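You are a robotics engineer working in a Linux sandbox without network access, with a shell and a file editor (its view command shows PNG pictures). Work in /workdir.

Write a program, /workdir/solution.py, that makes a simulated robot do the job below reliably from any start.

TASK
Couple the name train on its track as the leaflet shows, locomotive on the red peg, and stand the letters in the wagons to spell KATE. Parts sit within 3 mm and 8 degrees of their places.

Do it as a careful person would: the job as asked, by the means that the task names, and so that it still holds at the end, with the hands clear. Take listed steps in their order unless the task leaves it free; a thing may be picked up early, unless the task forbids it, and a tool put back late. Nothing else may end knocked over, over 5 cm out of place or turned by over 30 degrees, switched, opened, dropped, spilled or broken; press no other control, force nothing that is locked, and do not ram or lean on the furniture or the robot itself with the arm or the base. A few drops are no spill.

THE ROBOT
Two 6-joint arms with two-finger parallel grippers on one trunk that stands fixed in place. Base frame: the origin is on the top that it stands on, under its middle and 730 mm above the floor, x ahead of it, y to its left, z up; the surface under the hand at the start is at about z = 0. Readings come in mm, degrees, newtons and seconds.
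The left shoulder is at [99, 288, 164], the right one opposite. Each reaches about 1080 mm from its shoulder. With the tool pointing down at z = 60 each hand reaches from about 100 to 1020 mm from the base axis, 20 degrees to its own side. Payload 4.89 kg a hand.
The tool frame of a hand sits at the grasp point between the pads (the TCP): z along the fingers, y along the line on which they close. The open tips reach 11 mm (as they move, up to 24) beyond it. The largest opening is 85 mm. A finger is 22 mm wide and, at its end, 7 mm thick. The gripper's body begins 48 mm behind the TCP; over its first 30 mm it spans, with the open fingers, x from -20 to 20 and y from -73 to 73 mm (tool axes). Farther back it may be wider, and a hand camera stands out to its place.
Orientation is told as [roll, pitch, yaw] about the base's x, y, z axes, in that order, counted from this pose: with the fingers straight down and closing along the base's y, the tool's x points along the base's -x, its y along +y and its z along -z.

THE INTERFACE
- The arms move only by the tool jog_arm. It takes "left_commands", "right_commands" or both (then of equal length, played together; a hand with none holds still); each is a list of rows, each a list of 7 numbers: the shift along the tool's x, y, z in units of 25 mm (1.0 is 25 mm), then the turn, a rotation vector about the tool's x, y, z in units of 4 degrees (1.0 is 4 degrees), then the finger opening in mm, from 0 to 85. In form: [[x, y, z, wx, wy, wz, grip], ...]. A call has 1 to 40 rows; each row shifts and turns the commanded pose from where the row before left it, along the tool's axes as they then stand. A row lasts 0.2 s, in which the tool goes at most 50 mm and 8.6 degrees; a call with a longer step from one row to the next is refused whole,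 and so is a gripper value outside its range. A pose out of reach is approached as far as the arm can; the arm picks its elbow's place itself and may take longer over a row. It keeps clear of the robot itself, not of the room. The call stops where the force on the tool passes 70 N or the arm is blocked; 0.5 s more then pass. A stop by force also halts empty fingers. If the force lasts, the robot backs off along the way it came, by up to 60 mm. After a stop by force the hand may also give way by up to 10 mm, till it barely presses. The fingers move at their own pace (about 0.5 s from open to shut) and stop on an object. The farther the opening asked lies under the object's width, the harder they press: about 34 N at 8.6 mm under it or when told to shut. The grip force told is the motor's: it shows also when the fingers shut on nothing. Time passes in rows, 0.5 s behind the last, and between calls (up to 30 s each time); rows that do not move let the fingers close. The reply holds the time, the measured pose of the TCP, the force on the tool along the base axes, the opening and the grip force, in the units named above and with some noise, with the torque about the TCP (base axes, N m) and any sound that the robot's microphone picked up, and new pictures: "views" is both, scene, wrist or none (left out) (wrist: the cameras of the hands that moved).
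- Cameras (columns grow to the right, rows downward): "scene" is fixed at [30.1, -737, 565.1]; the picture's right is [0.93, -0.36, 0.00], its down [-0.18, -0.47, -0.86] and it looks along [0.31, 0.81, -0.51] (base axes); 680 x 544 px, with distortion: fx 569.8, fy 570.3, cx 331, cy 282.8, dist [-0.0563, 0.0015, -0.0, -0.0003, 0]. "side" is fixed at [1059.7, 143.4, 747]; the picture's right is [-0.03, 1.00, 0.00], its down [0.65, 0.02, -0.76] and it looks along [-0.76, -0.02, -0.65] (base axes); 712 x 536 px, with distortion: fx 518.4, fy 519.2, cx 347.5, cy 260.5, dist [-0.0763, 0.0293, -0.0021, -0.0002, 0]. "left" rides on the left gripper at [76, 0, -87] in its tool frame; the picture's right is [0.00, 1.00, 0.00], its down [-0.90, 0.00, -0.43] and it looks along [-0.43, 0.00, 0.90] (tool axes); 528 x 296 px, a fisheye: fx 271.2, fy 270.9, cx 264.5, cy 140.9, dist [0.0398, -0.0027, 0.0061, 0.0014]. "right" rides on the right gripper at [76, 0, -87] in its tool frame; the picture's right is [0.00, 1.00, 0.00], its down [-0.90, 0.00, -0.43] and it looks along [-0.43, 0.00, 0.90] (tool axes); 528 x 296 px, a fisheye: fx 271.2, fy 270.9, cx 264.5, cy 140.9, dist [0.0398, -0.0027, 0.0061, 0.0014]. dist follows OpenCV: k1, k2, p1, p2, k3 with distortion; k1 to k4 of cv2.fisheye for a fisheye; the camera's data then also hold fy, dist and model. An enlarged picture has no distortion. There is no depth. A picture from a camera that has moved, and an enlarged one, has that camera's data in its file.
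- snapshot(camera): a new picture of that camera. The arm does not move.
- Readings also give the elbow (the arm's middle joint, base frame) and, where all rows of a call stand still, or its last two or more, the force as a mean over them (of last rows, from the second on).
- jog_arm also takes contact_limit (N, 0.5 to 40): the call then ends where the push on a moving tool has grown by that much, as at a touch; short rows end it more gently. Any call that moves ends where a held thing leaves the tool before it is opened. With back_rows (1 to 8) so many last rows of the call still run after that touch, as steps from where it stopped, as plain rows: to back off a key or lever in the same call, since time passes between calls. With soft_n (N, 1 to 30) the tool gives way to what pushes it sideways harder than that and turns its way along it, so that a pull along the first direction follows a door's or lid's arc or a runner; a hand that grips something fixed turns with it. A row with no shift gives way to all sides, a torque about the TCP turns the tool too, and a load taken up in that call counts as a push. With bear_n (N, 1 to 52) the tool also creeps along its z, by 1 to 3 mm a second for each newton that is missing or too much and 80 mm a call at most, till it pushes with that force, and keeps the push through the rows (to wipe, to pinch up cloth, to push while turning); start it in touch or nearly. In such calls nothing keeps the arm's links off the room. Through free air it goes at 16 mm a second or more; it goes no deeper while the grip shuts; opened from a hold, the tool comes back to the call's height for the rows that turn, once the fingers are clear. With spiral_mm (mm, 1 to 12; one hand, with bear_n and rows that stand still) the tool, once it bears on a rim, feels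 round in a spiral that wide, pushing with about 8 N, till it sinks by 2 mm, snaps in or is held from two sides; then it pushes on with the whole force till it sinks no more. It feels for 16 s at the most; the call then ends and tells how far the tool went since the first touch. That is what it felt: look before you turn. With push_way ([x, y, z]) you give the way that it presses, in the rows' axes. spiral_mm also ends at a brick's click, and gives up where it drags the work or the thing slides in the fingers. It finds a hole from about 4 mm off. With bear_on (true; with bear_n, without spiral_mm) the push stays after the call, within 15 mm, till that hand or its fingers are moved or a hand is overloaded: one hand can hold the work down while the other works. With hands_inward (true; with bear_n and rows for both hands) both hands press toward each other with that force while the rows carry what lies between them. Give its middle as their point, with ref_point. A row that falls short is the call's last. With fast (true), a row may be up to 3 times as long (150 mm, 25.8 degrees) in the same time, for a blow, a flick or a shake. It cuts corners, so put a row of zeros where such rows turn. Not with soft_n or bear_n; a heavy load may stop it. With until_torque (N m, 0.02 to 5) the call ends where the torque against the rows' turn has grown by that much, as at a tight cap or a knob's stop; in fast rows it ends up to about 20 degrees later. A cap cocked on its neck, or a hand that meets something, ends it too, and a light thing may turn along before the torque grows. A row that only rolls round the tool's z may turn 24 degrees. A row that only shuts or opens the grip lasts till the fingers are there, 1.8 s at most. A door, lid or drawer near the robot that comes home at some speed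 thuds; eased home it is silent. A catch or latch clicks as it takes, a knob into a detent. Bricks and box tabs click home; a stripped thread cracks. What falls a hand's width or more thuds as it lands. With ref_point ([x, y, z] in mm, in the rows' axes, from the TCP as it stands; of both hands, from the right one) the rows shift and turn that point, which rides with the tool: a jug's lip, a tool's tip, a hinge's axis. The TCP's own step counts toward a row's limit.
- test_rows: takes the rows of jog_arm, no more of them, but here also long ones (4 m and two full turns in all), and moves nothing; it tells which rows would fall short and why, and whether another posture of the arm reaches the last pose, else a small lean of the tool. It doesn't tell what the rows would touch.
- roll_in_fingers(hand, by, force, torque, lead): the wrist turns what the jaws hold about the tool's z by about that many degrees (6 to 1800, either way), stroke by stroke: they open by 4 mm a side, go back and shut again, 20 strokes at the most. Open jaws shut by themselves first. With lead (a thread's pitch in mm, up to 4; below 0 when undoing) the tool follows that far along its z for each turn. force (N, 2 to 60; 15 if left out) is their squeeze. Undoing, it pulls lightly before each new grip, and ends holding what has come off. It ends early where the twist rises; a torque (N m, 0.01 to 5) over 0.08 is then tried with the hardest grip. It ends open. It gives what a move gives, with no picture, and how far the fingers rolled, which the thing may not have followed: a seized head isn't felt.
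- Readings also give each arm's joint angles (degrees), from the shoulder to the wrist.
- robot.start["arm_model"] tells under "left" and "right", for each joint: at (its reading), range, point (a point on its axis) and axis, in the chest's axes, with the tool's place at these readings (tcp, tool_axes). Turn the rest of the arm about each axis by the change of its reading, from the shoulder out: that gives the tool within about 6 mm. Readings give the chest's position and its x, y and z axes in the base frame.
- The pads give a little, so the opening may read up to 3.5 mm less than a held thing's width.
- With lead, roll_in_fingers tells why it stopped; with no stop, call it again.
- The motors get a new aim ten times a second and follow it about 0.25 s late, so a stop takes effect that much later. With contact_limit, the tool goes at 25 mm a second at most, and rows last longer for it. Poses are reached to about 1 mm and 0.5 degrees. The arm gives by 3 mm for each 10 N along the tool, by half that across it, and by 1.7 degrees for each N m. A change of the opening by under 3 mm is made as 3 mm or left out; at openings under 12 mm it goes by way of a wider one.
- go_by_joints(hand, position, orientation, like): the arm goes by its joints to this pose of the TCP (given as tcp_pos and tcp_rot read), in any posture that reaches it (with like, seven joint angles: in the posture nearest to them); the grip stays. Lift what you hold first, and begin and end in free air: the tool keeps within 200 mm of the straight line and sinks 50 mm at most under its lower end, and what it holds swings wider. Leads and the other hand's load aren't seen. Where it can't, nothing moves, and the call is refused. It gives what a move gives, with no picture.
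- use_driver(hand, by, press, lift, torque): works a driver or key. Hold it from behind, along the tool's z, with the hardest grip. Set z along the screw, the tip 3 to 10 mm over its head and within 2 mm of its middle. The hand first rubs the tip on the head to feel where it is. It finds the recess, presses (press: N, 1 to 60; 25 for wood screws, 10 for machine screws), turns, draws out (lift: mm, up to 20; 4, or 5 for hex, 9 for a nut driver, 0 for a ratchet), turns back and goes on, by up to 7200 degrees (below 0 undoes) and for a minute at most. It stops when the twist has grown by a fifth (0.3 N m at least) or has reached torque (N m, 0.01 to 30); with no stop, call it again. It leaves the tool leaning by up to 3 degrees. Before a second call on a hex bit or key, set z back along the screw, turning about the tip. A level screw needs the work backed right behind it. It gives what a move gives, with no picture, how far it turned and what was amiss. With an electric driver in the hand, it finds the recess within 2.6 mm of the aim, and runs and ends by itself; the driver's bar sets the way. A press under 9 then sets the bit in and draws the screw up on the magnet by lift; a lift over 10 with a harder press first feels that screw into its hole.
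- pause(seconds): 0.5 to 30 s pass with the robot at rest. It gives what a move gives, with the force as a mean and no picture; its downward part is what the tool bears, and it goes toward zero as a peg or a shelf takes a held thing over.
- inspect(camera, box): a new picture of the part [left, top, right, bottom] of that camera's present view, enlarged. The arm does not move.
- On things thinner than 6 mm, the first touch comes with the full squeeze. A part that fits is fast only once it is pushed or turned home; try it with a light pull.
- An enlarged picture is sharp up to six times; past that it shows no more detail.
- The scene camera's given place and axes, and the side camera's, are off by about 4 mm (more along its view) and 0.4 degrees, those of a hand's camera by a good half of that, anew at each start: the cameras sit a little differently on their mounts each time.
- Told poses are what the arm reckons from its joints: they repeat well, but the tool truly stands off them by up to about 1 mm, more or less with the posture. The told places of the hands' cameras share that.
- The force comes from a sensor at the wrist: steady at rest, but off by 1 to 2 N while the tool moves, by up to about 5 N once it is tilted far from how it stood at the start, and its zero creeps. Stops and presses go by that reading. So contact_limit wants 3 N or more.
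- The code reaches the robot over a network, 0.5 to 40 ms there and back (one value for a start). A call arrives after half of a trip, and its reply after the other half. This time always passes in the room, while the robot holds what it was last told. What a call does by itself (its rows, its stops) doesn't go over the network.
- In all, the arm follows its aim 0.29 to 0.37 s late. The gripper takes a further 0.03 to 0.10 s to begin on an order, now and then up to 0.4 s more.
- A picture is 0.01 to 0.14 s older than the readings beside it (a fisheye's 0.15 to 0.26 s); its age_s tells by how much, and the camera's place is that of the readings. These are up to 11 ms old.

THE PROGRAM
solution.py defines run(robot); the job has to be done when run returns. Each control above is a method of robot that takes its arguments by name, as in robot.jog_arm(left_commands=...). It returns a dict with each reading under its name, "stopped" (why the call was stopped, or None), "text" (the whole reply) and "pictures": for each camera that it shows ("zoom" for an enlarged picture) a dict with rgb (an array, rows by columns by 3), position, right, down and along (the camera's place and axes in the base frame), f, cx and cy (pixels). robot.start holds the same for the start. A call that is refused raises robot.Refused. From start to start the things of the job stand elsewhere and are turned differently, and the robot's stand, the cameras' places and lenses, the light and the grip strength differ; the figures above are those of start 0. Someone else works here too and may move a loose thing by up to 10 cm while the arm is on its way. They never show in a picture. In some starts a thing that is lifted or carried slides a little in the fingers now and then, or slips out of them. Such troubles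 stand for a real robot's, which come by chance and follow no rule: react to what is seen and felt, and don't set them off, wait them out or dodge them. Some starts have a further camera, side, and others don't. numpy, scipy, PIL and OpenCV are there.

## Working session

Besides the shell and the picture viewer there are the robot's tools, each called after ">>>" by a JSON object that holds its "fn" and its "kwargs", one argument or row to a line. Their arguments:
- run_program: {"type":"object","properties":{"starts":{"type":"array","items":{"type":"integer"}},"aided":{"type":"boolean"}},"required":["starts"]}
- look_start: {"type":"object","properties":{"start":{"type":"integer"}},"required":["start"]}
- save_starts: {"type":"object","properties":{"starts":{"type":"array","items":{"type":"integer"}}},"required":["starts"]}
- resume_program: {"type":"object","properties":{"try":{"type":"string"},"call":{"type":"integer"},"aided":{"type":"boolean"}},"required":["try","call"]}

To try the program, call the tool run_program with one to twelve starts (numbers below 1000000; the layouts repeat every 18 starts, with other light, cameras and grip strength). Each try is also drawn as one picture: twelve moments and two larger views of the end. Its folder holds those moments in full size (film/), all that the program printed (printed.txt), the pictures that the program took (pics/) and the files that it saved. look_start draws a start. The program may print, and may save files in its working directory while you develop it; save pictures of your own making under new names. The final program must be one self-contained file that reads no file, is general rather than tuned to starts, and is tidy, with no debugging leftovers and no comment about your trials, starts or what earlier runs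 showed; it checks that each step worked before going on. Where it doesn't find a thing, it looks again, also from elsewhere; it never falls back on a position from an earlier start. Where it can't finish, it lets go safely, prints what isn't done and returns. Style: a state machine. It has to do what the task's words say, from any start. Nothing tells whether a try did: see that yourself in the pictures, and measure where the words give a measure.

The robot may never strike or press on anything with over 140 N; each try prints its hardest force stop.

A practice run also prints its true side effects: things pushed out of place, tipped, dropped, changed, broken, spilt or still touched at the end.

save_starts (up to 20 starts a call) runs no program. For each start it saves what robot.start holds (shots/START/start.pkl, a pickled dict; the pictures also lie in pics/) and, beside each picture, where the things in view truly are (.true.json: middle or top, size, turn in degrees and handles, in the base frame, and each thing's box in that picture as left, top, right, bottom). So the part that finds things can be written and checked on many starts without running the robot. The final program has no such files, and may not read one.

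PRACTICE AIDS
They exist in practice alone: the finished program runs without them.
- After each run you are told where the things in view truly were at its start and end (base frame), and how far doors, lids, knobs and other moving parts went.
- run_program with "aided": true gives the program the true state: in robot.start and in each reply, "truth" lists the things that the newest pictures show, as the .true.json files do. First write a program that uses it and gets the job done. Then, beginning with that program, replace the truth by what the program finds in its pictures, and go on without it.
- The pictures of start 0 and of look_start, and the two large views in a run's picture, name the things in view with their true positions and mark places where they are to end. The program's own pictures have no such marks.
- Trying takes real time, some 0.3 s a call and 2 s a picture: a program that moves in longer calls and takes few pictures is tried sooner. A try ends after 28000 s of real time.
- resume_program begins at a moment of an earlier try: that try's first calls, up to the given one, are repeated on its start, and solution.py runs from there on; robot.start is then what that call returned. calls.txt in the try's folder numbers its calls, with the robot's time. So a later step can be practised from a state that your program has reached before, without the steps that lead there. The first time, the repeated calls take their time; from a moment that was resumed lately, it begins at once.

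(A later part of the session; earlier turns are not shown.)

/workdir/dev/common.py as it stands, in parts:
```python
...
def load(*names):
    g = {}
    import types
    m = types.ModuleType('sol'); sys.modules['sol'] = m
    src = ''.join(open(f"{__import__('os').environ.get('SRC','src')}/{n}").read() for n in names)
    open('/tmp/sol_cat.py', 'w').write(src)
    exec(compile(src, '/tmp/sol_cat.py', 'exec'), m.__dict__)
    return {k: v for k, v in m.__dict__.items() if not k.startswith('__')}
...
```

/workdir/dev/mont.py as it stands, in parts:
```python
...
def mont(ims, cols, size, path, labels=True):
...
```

>>> {"fn": "run_program", "kwargs": {
  "starts": [120,121,122,123,124,125,101,102,103,105,106,107]
}}

```text
start 120: the program ran to its end; ended at 631 s after 365 calls; force stops 0; side effects: none; picture: runs/024_start120/film.png
truly, at the start (base frame, mm): train track middle [301.0, -34.0, 17.0], turned -97.0 degrees; toy locomotive middle [385.0, 269.0, 41.0], turned 151.0 degrees; toy wagon middle [502.0, 377.0, 16.0], turned -147.0 degrees; toy wagon middle [160.0, 64.0, 15.0], turned -42.0 degrees; toy wagon middle [210.0, 186.0, 20.0], turned 4.0 degrees; toy wagon middle [178.0, 282.0, 20.0], turned 29.0 degrees; purple letter middle [400.0, -315.0, 30.0], turned -90.0 degrees; red letter middle [325.0, -315.0, 30.0], turned -90.0 degrees; green letter middle [325.0, -415.0, 30.0], turned -90.0 degrees; yellow letter middle [250.0, -415.0, 30.0], turned -90.0 degrees; name train leaflet middle [560.0, -40.0, 133.0], turned -90.0 degrees; pink letter middle [400.0, -415.0, 30.0], turned -90.0 degrees; letter board middle [320.0, -365.0, 6.0], turned -90.0 degrees; wagon board middle [334.0, 315.0, 6.0], turned -86.0 degrees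; teal letter middle [250.0, -315.0, 30.0], turned -90.0 degrees
truly, at the end (base frame, mm): train track middle [301.0, -34.0, 17.0], turned -97.0 degrees; toy locomotive middle [317.0, 89.0, 40.0], turned -97.0 degrees; toy wagon middle [286.0, -166.0, 26.0], turned -97.0 degrees; toy wagon middle [308.0, 18.0, 26.0], turned -97.0 degrees; toy wagon middle [300.0, -44.0, 26.0], turned -97.0 degrees; toy wagon middle [293.0, -105.0, 26.0], turned -97.0 degrees; purple letter middle [286.0, -167.0, 58.0], turned -97.0 degrees; red letter middle [308.0, 17.0, 58.0], turned -97.0 degrees; green letter middle [293.0, -106.0, 58.0], turned -98.0 degrees; yellow letter middle [300.0, -45.0, 58.0], turned -97.0 degrees

start 121: the program ran to its end; ended at 615 s after 345 calls; force stops 0; side effects: none; picture: runs/024_start121/film.png
truly, at the start (base frame, mm): train track middle [367.0, -23.0, 17.0], turned -96.0 degrees; toy locomotive middle [228.0, 63.0, 29.0], turned -85.0 degrees; toy wagon middle [268.0, 254.0, 21.0], turned -73.0 degrees; toy wagon middle [248.0, 416.0, 20.0], turned -66.0 degrees; toy wagon middle [507.0, 333.0, 27.0], turned 159.0 degrees; toy wagon middle [485.0, 463.0, 21.0], turned 64.0 degrees; purple letter middle [450.0, -315.0, 30.0], turned -90.0 degrees; red letter middle [375.0, -315.0, 30.0], turned -90.0 degrees; green letter middle [375.0, -415.0, 30.0], turned -90.0 degrees; yellow letter middle [300.0, -415.0, 30.0], turned -90.0 degrees; wagon board middle [399.0, 324.0, 6.0], turned -83.0 degrees; name train leaflet middle [620.0, -43.0, 133.0], turned -91.0 degrees; pink letter middle [450.0, -415.0, 30.0], turned -90.0 degrees; letter board middle [370.0, -365.0, 6.0], turned -90.0 degrees
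truly, at the end (base frame, mm): train track middle [367.0, -23.0, 17.0], turned -96.0 degrees; toy locomotive middle [379.0, 101.0, 40.0], turned -96.0 degrees; toy wagon middle [372.0, 30.0, 26.0], turned -96.0 degrees; toy wagon middle [355.0, -156.0, 26.0], turned -96.0 degrees; toy wagon middle [366.0, -32.0, 26.0], turned -96.0 degrees; toy wagon middle [360.0, -94.0, 26.0], turned -95.0 degrees; purple letter middle [355.0, -157.0, 58.0], turned -96.0 degrees; red letter middle [372.0, 29.0, 58.0], turned -96.0 degrees; green letter middle [360.0, -95.0, 58.0], turned -95.0 degrees; yellow letter middle [366.0, -33.0, 58.0], turned -96.0 degrees

start 122: the program ran to its end; ended at 666 s after 363 calls; force stops 0; side effects: none; picture: runs/024_start122/film.png
truly, at the start (base frame, mm): train track middle [396.0, 8.0, 17.0], turned -94.0 degrees; toy locomotive middle [541.0, 328.0, 17.0], turned 28.0 degrees; toy wagon middle [366.0, 473.0, 27.0], turned -31.0 degrees; toy wagon middle [312.0, 332.0, 27.0], turned -120.0 degrees; toy wagon middle [211.0, 426.0, 21.0], turned 179.0 degrees; toy wagon middle [212.0, 237.0, 16.0], turned 79.0 degrees; purple letter middle [450.0, -265.0, 30.0], turned -90.0 degrees; red letter middle [375.0, -265.0, 30.0], turned -90.0 degrees; green letter middle [375.0, -365.0, 30.0], turned -90.0 degrees; yellow letter middle [300.0, -365.0, 30.0], turned -90.0 degrees; name train leaflet middle [621.0, -8.0, 133.0], turned -90.0 degrees; pink letter middle [450.0, -365.0, 30.0], turned -90.0 degrees; letter board middle [370.0, -315.0, 6.0], turned -90.0 degrees; wagon board middle [355.0, 374.0, 6.0], turned -94.0 degrees; teal letter middle [300.0, -265.0, 30.0], turned -90.0 degrees
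truly, at the end (base frame, mm): train track middle [396.0, 8.0, 17.0], turned -94.0 degrees; toy locomotive middle [406.0, 132.0, 40.0], turned -94.0 degrees; toy wagon middle [388.0, -126.0, 26.0], turned -94.0 degrees; toy wagon middle [396.0, -1.0, 26.0], turned -94.0 degrees; toy wagon middle [392.0, -63.0, 26.0], turned -94.0 degrees; toy wagon middle [400.0, 60.0, 26.0], turned -94.0 degrees; purple letter middle [388.0, -127.0, 58.0], turned -94.0 degrees; red letter middle [400.0, 59.0, 58.0], turned -94.0 degrees; green letter middle [392.0, -64.0, 58.0], turned -94.0 degrees; yellow letter middle [396.0, -2.0, 58.0], turned -93.0 degrees

start 123: the program ran to its end; ended at 630 s after 355 calls; force stops 0; side effects: none; picture: runs/024_start123/film.png
truly, at the start (base frame, mm): train track middle [303.0, 10.0, 17.0], turned -89.0 degrees; toy locomotive middle [492.0, 300.0, 29.0], turned 94.0 degrees; toy wagon middle [176.0, 305.0, 20.0], turned 85.0 degrees; toy wagon middle [167.0, 89.0, 15.0], turned -19.0 degrees; toy wagon middle [423.0, 338.0, 27.0], turned -71.0 degrees; toy wagon middle [294.0, 402.0, 27.0], turned 83.0 degrees; purple letter middle [400.0, -265.0, 30.0], turned -90.0 degrees; red letter middle [325.0, -265.0, 30.0], turned -90.0 degrees; green letter middle [325.0, -365.0, 30.0], turned -90.0 degrees; yellow letter middle [250.0, -365.0, 30.0], turned -90.0 degrees; name train leaflet middle [560.0, 10.0, 133.0], turned -90.0 degrees; wagon board middle [320.0, 335.0, 6.0], turned -90.0 degrees; pink letter middle [400.0, -365.0, 30.0], turned -90.0 degrees; letter board middle [320.0, -315.0, 6.0], turned -90.0 degrees
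truly, at the end (base frame, mm): train track middle [303.0, 10.0, 17.0], turned -89.0 degrees; toy locomotive middle [301.0, 135.0, 40.0], turned -89.0 degrees; toy wagon middle [303.0, 1.0, 26.0], turned -89.0 degrees; toy wagon middle [302.0, 64.0, 26.0], turned -89.0 degrees; toy wagon middle [305.0, -61.0, 26.0], turned -89.0 degrees; toy wagon middle [306.0, -123.0, 26.0], turned -89.0 degrees; purple letter middle [307.0, -124.0, 58.0], turned -89.0 degrees; red letter middle [302.0, 63.0, 58.0], turned -89.0 degrees; green letter middle [305.0, -62.0, 58.0], turned -89.0 degrees; yellow letter middle [303.0, 1.0, 58.0], turned -89.0 degrees

start 124: the program ran to its end; ended at 630 s after 349 calls; force stops 0; side effects: none; picture: runs/024_start124/film.png
truly, at the start (base frame, mm): train track middle [358.0, 31.0, 17.0], turned -88.0 degrees; toy locomotive middle [432.0, 523.0, 29.0], turned 5.0 degrees; toy wagon middle [415.0, 311.0, 27.0], turned -156.0 degrees; toy wagon middle [244.0, -27.0, 15.0], turned 71.0 degrees; toy wagon middle [206.0, 363.0, 15.0], turned -93.0 degrees; toy wagon middle [294.0, 497.0, 20.0], turned -167.0 degrees; purple letter middle [450.0, -265.0, 30.0], turned -90.0 degrees; red letter middle [375.0, -265.0, 30.0], turned -90.0 degrees; green letter middle [375.0, -365.0, 30.0], turned -90.0 degrees; yellow letter middle [300.0, -365.0, 30.0], turned -90.0 degrees; name train leaflet middle [610.0, 10.0, 133.0], turned -90.0 degrees; pink letter middle [450.0, -365.0, 30.0], turned -90.0 degrees; wagon board middle [394.0, 368.0, 6.0], turned -82.0 degrees; letter board middle [370.0, -315.0, 6.0], turned -90.0 degrees; teal letter middle [300.0, -265.0, 30.0], turned -90.0 degrees
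truly, at the end (base frame, mm): train track middle [358.0, 31.0, 17.0], turned -88.0 degrees; toy locomotive middle [354.0, 156.0, 40.0], turned -87.0 degrees; toy wagon middle [359.0, 23.0, 26.0], turned -88.0 degrees; toy wagon middle [357.0, 84.0, 26.0], turned -88.0 degrees; toy wagon middle [361.0, -39.0, 26.0], turned -88.0 degrees; toy wagon middle [363.0, -101.0, 26.0], turned -88.0 degrees; purple letter middle [363.0, -102.0, 58.0], turned -89.0 degrees; red letter middle [357.0, 83.0, 58.0], turned -89.0 degrees; green letter middle [361.0, -40.0, 58.0], turned -89.0 degrees; yellow letter middle [359.0, 22.0, 58.0], turned -88.0 degrees

start 125: the program ran to its end; ended at 676 s after 377 calls; force stops 0; side effects: none; picture: runs/024_start125/film.png
truly, at the start (base frame, mm): train track middle [358.0, 32.0, 17.0], turned -65.0 degrees; toy locomotive middle [415.0, 314.0, 41.0], turned 12.0 degrees; toy wagon middle [240.0, 423.0, 27.0], turned 151.0 degrees; toy wagon middle [560.0, 284.0, 15.0], turned 149.0 degrees; toy wagon middle [209.0, 312.0, 21.0], turned -97.0 degrees; toy wagon middle [393.0, 442.0, 27.0], turned 98.0 degrees; purple letter middle [450.0, -265.0, 30.0], turned -90.0 degrees; red letter middle [375.0, -265.0, 30.0], turned -90.0 degrees; green letter middle [375.0, -365.0, 30.0], turned -90.0 degrees; yellow letter middle [300.0, -365.0, 30.0], turned -90.0 degrees; name train leaflet middle [619.0, 0.0, 133.0], turned -90.0 degrees; wagon board middle [345.0, 363.0, 6.0], turned -88.0 degrees; pink letter middle [450.0, -365.0, 30.0], turned -90.0 degrees; letter board middle [370.0, -315.0, 6.0], turned -90.0 degrees; teal letter middle [300.0, -265.0, 30.0], turned -90.0 degrees
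truly, at the end (base frame, mm): train track middle [358.0, 32.0, 17.0], turned -65.0 degrees; toy locomotive middle [305.0, 145.0, 40.0], turned -66.0 degrees; toy wagon middle [363.0, 24.0, 26.0], turned -65.0 degrees; toy wagon middle [336.0, 80.0, 26.0], turned -64.0 degrees; toy wagon middle [415.0, -88.0, 26.0], turned -65.0 degrees; toy wagon middle [389.0, -32.0, 26.0], turned -65.0 degrees; purple letter middle [415.0, -89.0, 58.0], turned -65.0 degrees; red letter middle [337.0, 79.0, 58.0], turned -64.0 degrees; green letter middle [389.0, -32.0, 58.0], turned -65.0 degrees; yellow letter middle [363.0, 23.0, 58.0], turned -65.0 degrees

start 101: the program ran to its end; ended at 633 s after 364 calls; force stops 0; side effects: none; picture: runs/024_start101/film.png
truly, at the start (base frame, mm): train track middle [363.0, -39.0, 17.0], turned -87.0 degrees; toy locomotive middle [460.0, 281.0, 41.0], turned -118.0 degrees; toy wagon middle [214.0, 255.0, 15.0], turned -120.0 degrees; toy wagon middle [252.0, 130.0, 15.0], turned -9.0 degrees; toy wagon middle [493.0, 378.0, 27.0], turned -17.0 degrees; toy wagon middle [460.0, 73.0, 15.0], turned -60.0 degrees; purple letter middle [450.0, -315.0, 30.0], turned -90.0 degrees; red letter middle [375.0, -315.0, 30.0], turned -90.0 degrees; green letter middle [375.0, -415.0, 30.0], turned -90.0 degrees; yellow letter middle [300.0, -415.0, 30.0], turned -90.0 degrees; name train leaflet middle [610.0, -40.0, 133.0], turned -90.0 degrees; pink letter middle [450.0, -415.0, 30.0], turned -90.0 degrees; letter board middle [370.0, -365.0, 6.0], turned -90.0 degrees; wagon board middle [381.0, 330.0, 6.0], turned -86.0 degrees; teal letter middle [300.0, -315.0, 30.0], turned -90.0 degrees; green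 lead plug middle [369.0, -552.0, 7.0], turned -90.0 degrees
truly, at the end (base frame, mm): train track middle [363.0, -40.0, 17.0], turned -87.0 degrees; toy locomotive middle [356.0, 85.0, 40.0], turned -87.0 degrees; toy wagon middle [364.0, -48.0, 26.0], turned -87.0 degrees; toy wagon middle [367.0, -110.0, 26.0], turned -87.0 degrees; toy wagon middle [370.0, -172.0, 26.0], turned -87.0 degrees; toy wagon middle [361.0, 13.0, 26.0], turned -87.0 degrees; purple letter middle [370.0, -173.0, 58.0], turned -88.0 degrees; red letter middle [361.0, 12.0, 58.0], turned -87.0 degrees; green letter middle [367.0, -111.0, 58.0], turned -87.0 degrees; yellow letter middle [364.0, -49.0, 58.0], turned -87.0 degrees

start 102: the program ran to its end; ended at 634 s after 360 calls; force stops 0; side effects: none; picture: runs/024_start102/film.png
truly, at the start (base frame, mm): train track middle [301.0, -34.0, 17.0], turned -97.0 degrees; toy locomotive middle [385.0, 269.0, 41.0], turned 151.0 degrees; toy wagon middle [502.0, 377.0, 16.0], turned -147.0 degrees; toy wagon middle [160.0, 64.0, 15.0], turned -41.0 degrees; toy wagon middle [210.0, 186.0, 20.0], turned 4.0 degrees; toy wagon middle [178.0, 282.0, 20.0], turned 29.0 degrees; purple letter middle [400.0, -315.0, 30.0], turned -90.0 degrees; red letter middle [325.0, -315.0, 30.0], turned -90.0 degrees; green letter middle [325.0, -415.0, 30.0], turned -90.0 degrees; yellow letter middle [250.0, -415.0, 30.0], turned -90.0 degrees; name train leaflet middle [560.0, -40.0, 133.0], turned -90.0 degrees; pink letter middle [400.0, -415.0, 30.0], turned -90.0 degrees; letter board middle [320.0, -365.0, 6.0], turned -90.0 degrees; teal letter middle [250.0, -315.0, 30.0], turned -90.0 degrees; wagon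 board middle [333.0, 315.0, 6.0], turned -86.0 degrees; green lead plug middle [319.0, -552.0, 7.0], turned -90.0 degrees
truly, at the end (base frame, mm): train track middle [301.0, -34.0, 17.0], turned -97.0 degrees; toy locomotive middle [317.0, 89.0, 40.0], turned -97.0 degrees; toy wagon middle [286.0, -167.0, 26.0], turned -97.0 degrees; toy wagon middle [308.0, 17.0, 26.0], turned -97.0 degrees; toy wagon middle [301.0, -44.0, 26.0], turned -97.0 degrees; toy wagon middle [293.0, -105.0, 26.0], turned -97.0 degrees; purple letter middle [286.0, -168.0, 58.0], turned -97.0 degrees; red letter middle [308.0, 16.0, 58.0], turned -97.0 degrees; green letter middle [294.0, -106.0, 58.0], turned -97.0 degrees; yellow letter middle [301.0, -45.0, 58.0], turned -97.0 degrees

start 103: the program ran to its end; ended at 603 s after 347 calls; force stops 0; side effects: none; picture: runs/024_start103/film.png
truly, at the start (base frame, mm): train track middle [367.0, -23.0, 17.0], turned -96.0 degrees; toy locomotive middle [228.0, 63.0, 29.0], turned -85.0 degrees; toy wagon middle [268.0, 254.0, 21.0], turned -73.0 degrees; toy wagon middle [248.0, 416.0, 20.0], turned -66.0 degrees; toy wagon middle [507.0, 333.0, 27.0], turned 159.0 degrees; toy wagon middle [485.0, 463.0, 21.0], turned 64.0 degrees; purple letter middle [450.0, -315.0, 30.0], turned -90.0 degrees; red letter middle [375.0, -315.0, 30.0], turned -90.0 degrees; green letter middle [375.0, -415.0, 30.0], turned -90.0 degrees; yellow letter middle [300.0, -415.0, 30.0], turned -90.0 degrees; name train leaflet middle [620.0, -43.0, 133.0], turned -91.0 degrees; wagon board middle [399.0, 324.0, 6.0], turned -83.0 degrees; pink letter middle [450.0, -415.0, 30.0], turned -90.0 degrees; letter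 board middle [370.0, -365.0, 6.0], turned -90.0 degrees; teal letter middle [300.0, -315.0, 30.0], turned -90.0 degrees
truly, at the end (base frame, mm): train track middle [367.0, -23.0, 17.0], turned -96.0 degrees; toy locomotive middle [379.0, 101.0, 40.0], turned -96.0 degrees; toy wagon middle [373.0, 30.0, 26.0], turned -96.0 degrees; toy wagon middle [360.0, -93.0, 26.0], turned -96.0 degrees; toy wagon middle [367.0, -32.0, 26.0], turned -96.0 degrees; toy wagon middle [354.0, -155.0, 26.0], turned -95.0 degrees; purple letter middle [353.0, -156.0, 58.0], turned -95.0 degrees; red letter middle [373.0, 29.0, 58.0], turned -96.0 degrees; green letter middle [360.0, -94.0, 58.0], turned -96.0 degrees; yellow letter middle [367.0, -33.0, 58.0], turned -96.0 degrees

start 105: the program ran to its end; ended at 834 s after 531 calls; force stops 0; side effects: none; picture: runs/024_start105/film.png
truly, at the start (base frame, mm): train track middle [303.0, 10.0, 17.0], turned -89.0 degrees; toy locomotive middle [492.0, 300.0, 29.0], turned 94.0 degrees; toy wagon middle [176.0, 305.0, 20.0], turned 85.0 degrees; toy wagon middle [167.0, 89.0, 15.0], turned -19.0 degrees; toy wagon middle [423.0, 338.0, 27.0], turned -71.0 degrees; toy wagon middle [294.0, 402.0, 27.0], turned 83.0 degrees; purple letter middle [400.0, -265.0, 30.0], turned -90.0 degrees; red letter middle [325.0, -265.0, 30.0], turned -90.0 degrees; green letter middle [325.0, -365.0, 30.0], turned -90.0 degrees; yellow letter middle [250.0, -365.0, 30.0], turned -90.0 degrees; pink letter middle [400.0, -365.0, 30.0], turned -90.0 degrees; name train leaflet middle [560.0, 10.0, 133.0], turned -90.0 degrees; letter board middle [320.0, -315.0, 6.0], turned -90.0 degrees; teal letter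 middle [250.0, -265.0, 30.0], turned -90.0 degrees; wagon board middle [320.0, 335.0, 6.0], turned -90.0 degrees; green lead plug middle [319.0, -502.0, 7.0], turned -90.0 degrees
truly, at the end (base frame, mm): train track middle [304.0, 10.0, 17.0], turned -89.0 degrees; toy locomotive middle [301.0, 136.0, 40.0], turned -89.0 degrees; toy wagon middle [303.0, 1.0, 26.0], turned -89.0 degrees; toy wagon middle [302.0, 63.0, 26.0], turned -88.0 degrees; toy wagon middle [305.0, -61.0, 26.0], turned -88.0 degrees; toy wagon middle [307.0, -122.0, 26.0], turned -88.0 degrees; purple letter middle [306.0, -123.0, 58.0], turned -88.0 degrees; red letter middle [302.0, 63.0, 58.0], turned -88.0 degrees; green letter middle [305.0, -61.0, 58.0], turned -88.0 degrees; yellow letter middle [304.0, 0.0, 58.0], turned -89.0 degrees

start 106: the program ran to its end; ended at 642 s after 354 calls; force stops 0; side effects: none; picture: runs/024_start106/film.png
truly, at the start (base frame, mm): train track middle [358.0, 31.0, 17.0], turned -88.0 degrees; toy locomotive middle [432.0, 523.0, 29.0], turned 5.0 degrees; toy wagon middle [415.0, 311.0, 27.0], turned -156.0 degrees; toy wagon middle [244.0, -27.0, 15.0], turned 71.0 degrees; toy wagon middle [206.0, 363.0, 15.0], turned -93.0 degrees; toy wagon middle [293.0, 497.0, 20.0], turned -167.0 degrees; purple letter middle [450.0, -265.0, 30.0], turned -90.0 degrees; red letter middle [375.0, -265.0, 30.0], turned -90.0 degrees; green letter middle [375.0, -365.0, 30.0], turned -90.0 degrees; yellow letter middle [300.0, -365.0, 30.0], turned -90.0 degrees; name train leaflet middle [610.0, 10.0, 133.0], turned -90.0 degrees; wagon board middle [393.0, 368.0, 6.0], turned -82.0 degrees; pink letter middle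 [450.0, -365.0, 30.0], turned -90.0 degrees; letter board middle [370.0, -315.0, 6.0], turned -90.0 degrees; teal letter middle [300.0, -265.0, 30.0], turned -90.0 degrees
truly, at the end (base frame, mm): train track middle [358.0, 31.0, 17.0], turned -88.0 degrees; toy locomotive middle [355.0, 156.0, 40.0], turned -88.0 degrees; toy wagon middle [357.0, 84.0, 26.0], turned -88.0 degrees; toy wagon middle [359.0, 22.0, 26.0], turned -89.0 degrees; toy wagon middle [361.0, -40.0, 26.0], turned -88.0 degrees; toy wagon middle [363.0, -101.0, 26.0], turned -87.0 degrees; purple letter middle [363.0, -103.0, 58.0], turned -87.0 degrees; red letter middle [357.0, 83.0, 58.0], turned -88.0 degrees; green letter middle [361.0, -41.0, 58.0], turned -88.0 degrees; yellow letter middle [359.0, 21.0, 58.0], turned -88.0 degrees

start 107: the program ran to its end; ended at 653 s after 367 calls; force stops 0; side effects: none; picture: runs/024_start107/film.png
truly, at the start (base frame, mm): train track middle [358.0, 32.0, 17.0], turned -65.0 degrees; toy locomotive middle [415.0, 314.0, 41.0], turned 12.0 degrees; toy wagon middle [240.0, 423.0, 27.0], turned 151.0 degrees; toy wagon middle [560.0, 284.0, 15.0], turned 149.0 degrees; toy wagon middle [209.0, 312.0, 21.0], turned -97.0 degrees; toy wagon middle [393.0, 442.0, 27.0], turned 98.0 degrees; purple letter middle [450.0, -265.0, 30.0], turned -90.0 degrees; red letter middle [375.0, -265.0, 30.0], turned -90.0 degrees; green letter middle [375.0, -365.0, 30.0], turned -90.0 degrees; yellow letter middle [300.0, -365.0, 30.0], turned -90.0 degrees; name train leaflet middle [619.0, 0.0, 133.0], turned -90.0 degrees; wagon board middle [345.0, 363.0, 6.0], turned -88.0 degrees; pink letter middle [450.0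, -365.0, 30.0], turned -90.0 degrees; letter board middle [370.0, -315.0, 6.0], turned -90.0 degrees; teal letter middle [300.0, -265.0, 30.0], turned -90.0 degrees
truly, at the end (base frame, mm): train track middle [358.0, 32.0, 17.0], turned -65.0 degrees; toy locomotive middle [306.0, 145.0, 40.0], turned -65.0 degrees; toy wagon middle [389.0, -32.0, 26.0], turned -65.0 degrees; toy wagon middle [363.0, 24.0, 26.0], turned -65.0 degrees; toy wagon middle [337.0, 80.0, 26.0], turned -65.0 degrees; toy wagon middle [415.0, -88.0, 26.0], turned -65.0 degrees; purple letter middle [415.0, -89.0, 58.0], turned -65.0 degrees; red letter middle [337.0, 79.0, 58.0], turned -64.0 degrees; green letter middle [389.0, -32.0, 58.0], turned -65.0 degrees; yellow letter middle [363.0, 24.0, 58.0], turned -65.0 degrees
```

```bash
cd /workdir; for s in runs/024_*; do echo "$s: printed $(wc -c < $s/printed.txt) pics $(ls $s/pics/*.png | wc -l)"; done; ls runs/024_start105/pics | head -8; cat runs/024_start105/pics/$(ls runs/024_start105/pics | grep json | sed -n 30p); cat dev/mont.py
```

```text
runs/024_start101: printed 0 pics 104
runs/024_start102: printed 0 pics 101
runs/024_start103: printed 0 pics 101
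runs/024_start105: printed 0 pics 167
runs/024_start106: printed 0 pics 97
runs/024_start107: printed 0 pics 104
runs/024_start120: printed 0 pics 104
runs/024_start121: printed 0 pics 100
runs/024_start122: printed 0 pics 100
runs/024_start123: printed 0 pics 105
runs/024_start124: printed 0 pics 99
runs/024_start125: printed 0 pics 109
000_left.json
000_left.png
000_right.json
000_right.png
000_scene.json
000_scene.png
000_side.json
000_side.png
{"position": [299.1, 218.1, 156.5], "right": [0.9998, 0.021, 0.0029], "down": [0.0175, -0.9011, 0.4334], "along": [0.0117, -0.4332, -0.9012], "f": 572.7, "cx": 270.6, "cy": 182.5, "age_s": 0.178}import cv2, numpy as np
def mont(ims, cols, size, path, labels=True):
    out=[]
    for i,im in enumerate(ims):
        im=cv2.resize(im,(size,int(size*im.shape[0]/im.shape[1])),interpolation=cv2.INTER_AREA)[:,:,::-1].copy()
        if labels: cv2.putText(im,str(i) if labels is True else str(labels[i]),(5,18),0,0.6,(0,255,255),2)
        out.append(im)
    h=max(o.shape[0] for o in out)
    out=[np.pad(o,((0,h-o.shape[0]),(0,0),(0,0))) for o in out]
    while len(out)%cols: out.append(np.zeros_like(out[0]))
    cv2.imwrite(path,np.vstack([np.hstack(out[i:i+cols]) for i in range(0,len(out),cols)]))
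```

View /workdir/runs/024_start105/film.png

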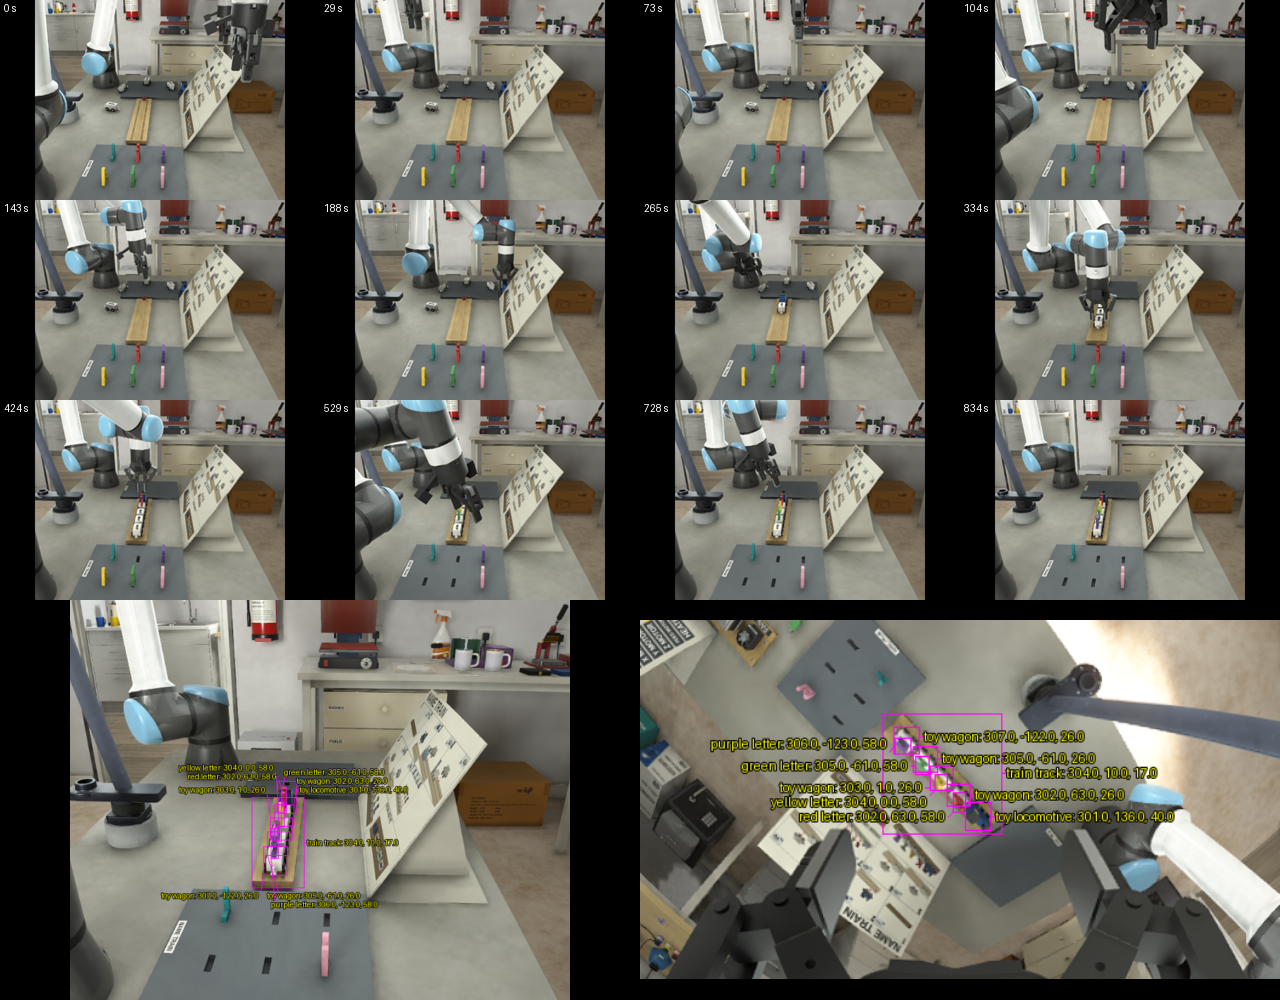

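```bash
cd /workdir && cat > dev/pm.py <<'E'
import sys, glob, cv2, os
sys.path.insert(0, '/workdir/dev')
from mont import mont
run, cols, size, a, b, step = sys.argv[1], *map(int, sys.argv[2:7])
fs = sorted(glob.glob(f'/workdir/runs/{run}/pics/*zoom*.png'))[a:b:step]
mont([cv2.imread(f)[:, :, ::-1] for f in fs], cols, size, sys.argv[7] if len(sys.argv) > 7 else '/workdir/dev/a.png', [os.path.basename(f)[:3] for f in fs])
print(len(fs))
E
ls runs/024_start105/pics | tail -4; python3 dev/pm.py 024_start105 10 190 80 170 1
```

```text
574_zoom.json
574_zoom.png
577_zoom.json
577_zoom.png
83
```

View /workdir/dev/a.png

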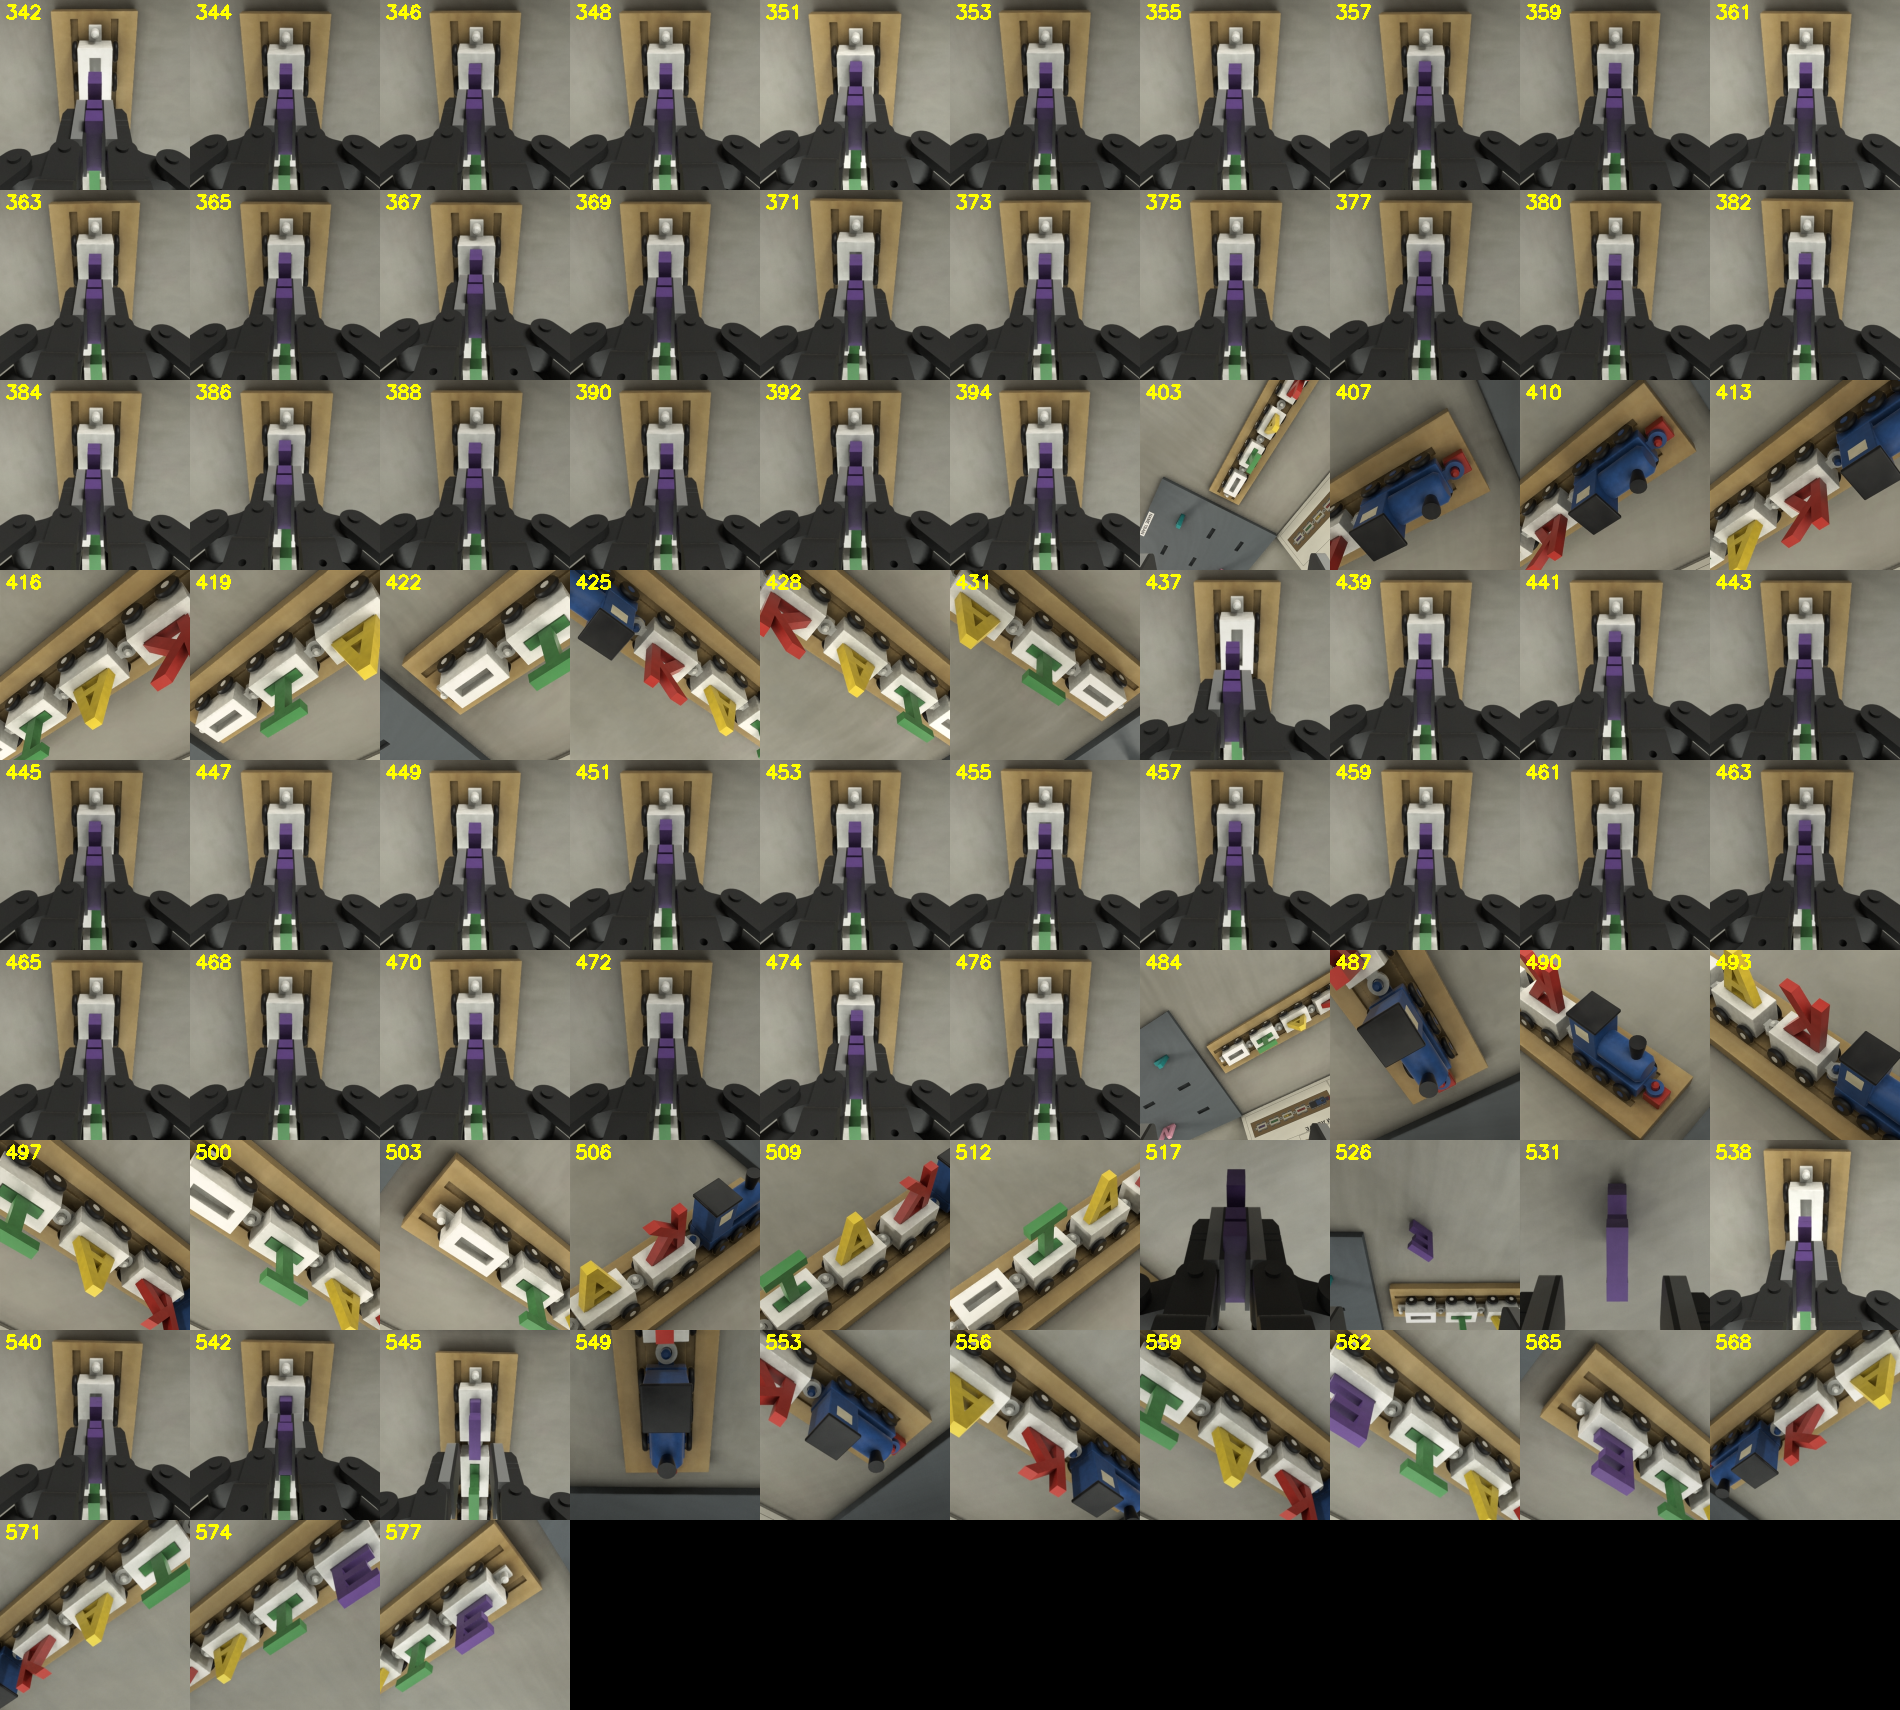

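```bash
cd /workdir && python3 - <<'E'
import glob, json, re
for run in sorted(glob.glob('runs/024_*')):
    fs = sorted(glob.glob(run + '/pics/*zoom.json'))
    zs = [json.load(open(f))['position'][2] for f in fs]
    last_board = max(i for i, z in enumerate(zs) if z > 540)
    print(run, len(fs), 'wide views after the survey:', [fs[i][-13:-10] for i, z in enumerate(zs) if i > last_board and z > 380])
print()
for run in sorted(glob.glob('runs/02[34]_*')):
    L = [l.split() for l in open(run + '/calls.txt')]
    s = ''.join({'jog_arm': 'j', 'test_rows': 't', 'inspect': 'I'}[l[3]] for l in L)
    print(run, len(s), 'views', s.count('I'), 'picks', len(re.findall('tjIjjjj+t', s)), 'long', [l[0] for a, l in zip(L, L[1:]) if float(l[1]) - float(a[1]) > 12][:12])
E
```

```text
runs/024_start101 100 wide views after the survey: []
runs/024_start102 97 wide views after the survey: []
runs/024_start103 97 wide views after the survey: []
runs/024_start105 163 wide views after the survey: ['403', '484']
runs/024_start106 93 wide views after the survey: []
runs/024_start107 100 wide views after the survey: []
runs/024_start120 100 wide views after the survey: []
runs/024_start121 96 wide views after the survey: []
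runs/024_start122 96 wide views after the survey: []
runs/024_start123 101 wide views after the survey: []
runs/024_start124 95 wide views after the survey: []
runs/024_start125 105 wide views after the survey: ['232', '236', '239', '242', '245', '249', '252']

runs/023_start108 374 views 108 picks 8 long []
runs/023_start109 344 views 98 picks 8 long ['40']
runs/023_start110 338 views 91 picks 8 long ['40']
runs/023_start111 353 views 100 picks 8 long ['37']
runs/023_start112 332 views 92 picks 6 long []
runs/023_start113 462 views 115 picks 15 long ['209']
runs/023_start114 365 views 101 picks 9 long ['42']
runs/023_start115 386 views 105 picks 10 long ['14']
runs/023_start116 348 views 96 picks 9 long []
runs/023_start117 371 views 100 picks 9 long []
runs/023_start118 376 views 104 picks 10 long []
runs/023_start119 439 views 114 picks 13 long ['37']
runs/024_start101 364 views 100 picks 10 long []
runs/024_start102 360 views 97 picks 9 long []
runs/024_start103 347 views 97 picks 9 long []
runs/024_start105 531 views 163 picks 11 long []
runs/024_start106 354 views 93 picks 7 long []
runs/024_start107 367 views 100 picks 10 long []
runs/024_start120 365 views 100 picks 9 long []
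runs/024_start121 345 views 96 picks 8 long []
runs/024_start122 363 views 96 picks 9 long []
runs/024_start123 355 views 101 picks 9 long []
runs/024_start124 349 views 95 picks 9 long []
runs/024_start125 377 views 105 picks 9 long []
```

View /workdir/runs/023_start119/film.png

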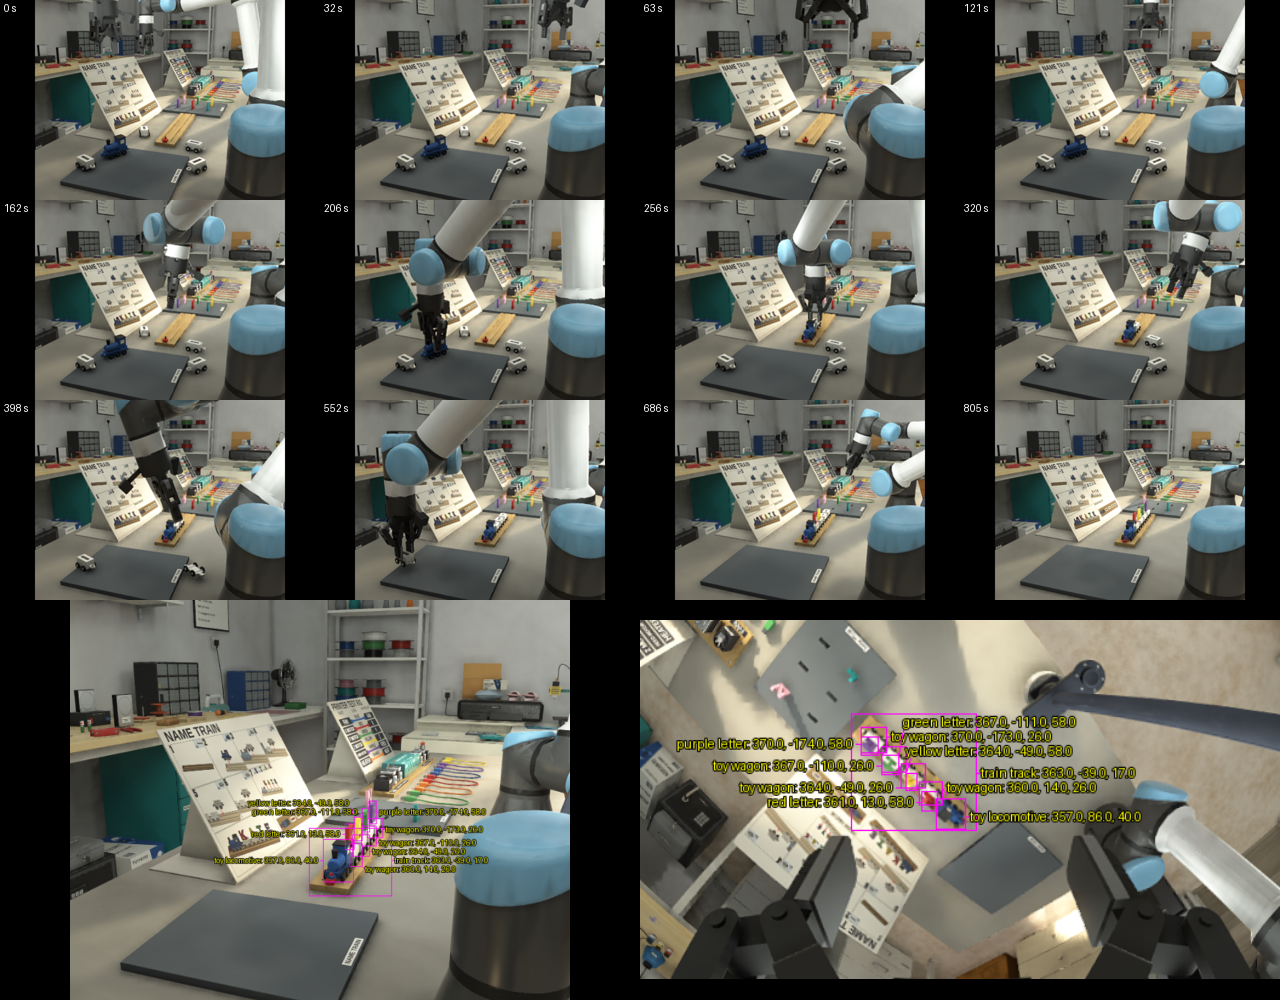

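```bash
cd /workdir && ls runs/024_start125/pics/*zoom.png | grep -n "232_" ; python3 dev/pm.py 024_start125 6 300 48 72 1; python3 - <<'E'
import glob
for run in sorted(glob.glob('/workdir/runs/023_*')):
    L = [l.split() for l in open(run + '/calls.txt')]
    s = ''.join({'jog_arm': 'j', 'test_rows': 't', 'inspect': 'I'}[l[3]] for l in L)
    # a wide view is followed by several seconds of computing
    print(run[-8:], [(int(l[0]), round(float(n[1]) - float(l[1]), 1)) for l, n in zip(L, L[1:]) if l[3] == 'inspect' and n[3] == 'test_rows' and int(l[0]) > 75 and float(n[1]) - float(l[1]) > 2.0])
E
```

```text
56:runs/024_start125/pics/232_zoom.png
24
start108 [(78, 5.5), (103, 3.0), (128, 2.6), (158, 3.1), (186, 2.1), (215, 5.9), (262, 7.3), (291, 4.2), (320, 3.2)]
start109 [(78, 5.1), (107, 2.4), (132, 3.0), (182, 3.2), (211, 6.2), (234, 4.5), (263, 5.6), (292, 3.5)]
start110 [(78, 4.5), (103, 4.0), (128, 5.1), (154, 3.5), (179, 4.6), (211, 6.8), (236, 5.9), (263, 6.2), (286, 3.2)]
start111 [(78, 4.3), (103, 4.4), (128, 3.1), (157, 2.4), (185, 2.6), (214, 6.4), (243, 5.0), (271, 6.0), (294, 6.9)]
start112 [(78, 4.6), (130, 4.1), (155, 2.4), (208, 4.9), (231, 4.0), (255, 7.8), (279, 6.0)]
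start113 [(78, 5.5), (95, 3.7), (98, 4.1), (123, 4.4), (176, 3.8), (193, 3.8), (208, 14.6), (230, 3.1), (250, 3.6), (276, 2.2), (303, 6.0), (332, 4.9), (347, 3.1), (362, 3.6), (387, 6.7), (410, 3.5)]
start114 [(80, 5.4), (109, 3.1), (137, 2.1), (234, 6.3), (261, 7.4), (284, 6.6), (311, 3.3)]
start115 [(81, 4.6), (106, 4.1), (131, 2.6), (158, 2.1), (193, 2.9), (247, 6.3), (272, 4.4), (309, 5.0), (332, 3.8)]
start116 [(78, 4.4), (87, 4.4), (90, 5.7), (93, 4.5), (118, 3.1), (143, 2.7), (168, 2.5), (223, 6.8), (246, 5.5), (273, 5.3), (296, 3.4)]
start117 [(78, 5.6), (105, 3.8), (159, 3.7), (180, 2.5), (183, 2.8), (209, 2.2), (240, 5.8), (265, 5.0), (288, 6.9), (313, 3.6)]
start118 [(94, 6.9), (123, 2.3), (148, 4.6), (173, 2.6), (198, 2.6), (245, 4.2), (272, 4.4), (295, 5.2), (322, 3.5)]
start119 [(78, 6.2), (103, 5.8), (128, 4.2), (145, 3.0), (157, 4.6), (201, 3.8), (204, 6.2), (226, 2.7), (246, 2.3), (275, 2.6), (304, 8.6), (331, 9.7), (360, 4.8), (387, 5.1)]
```

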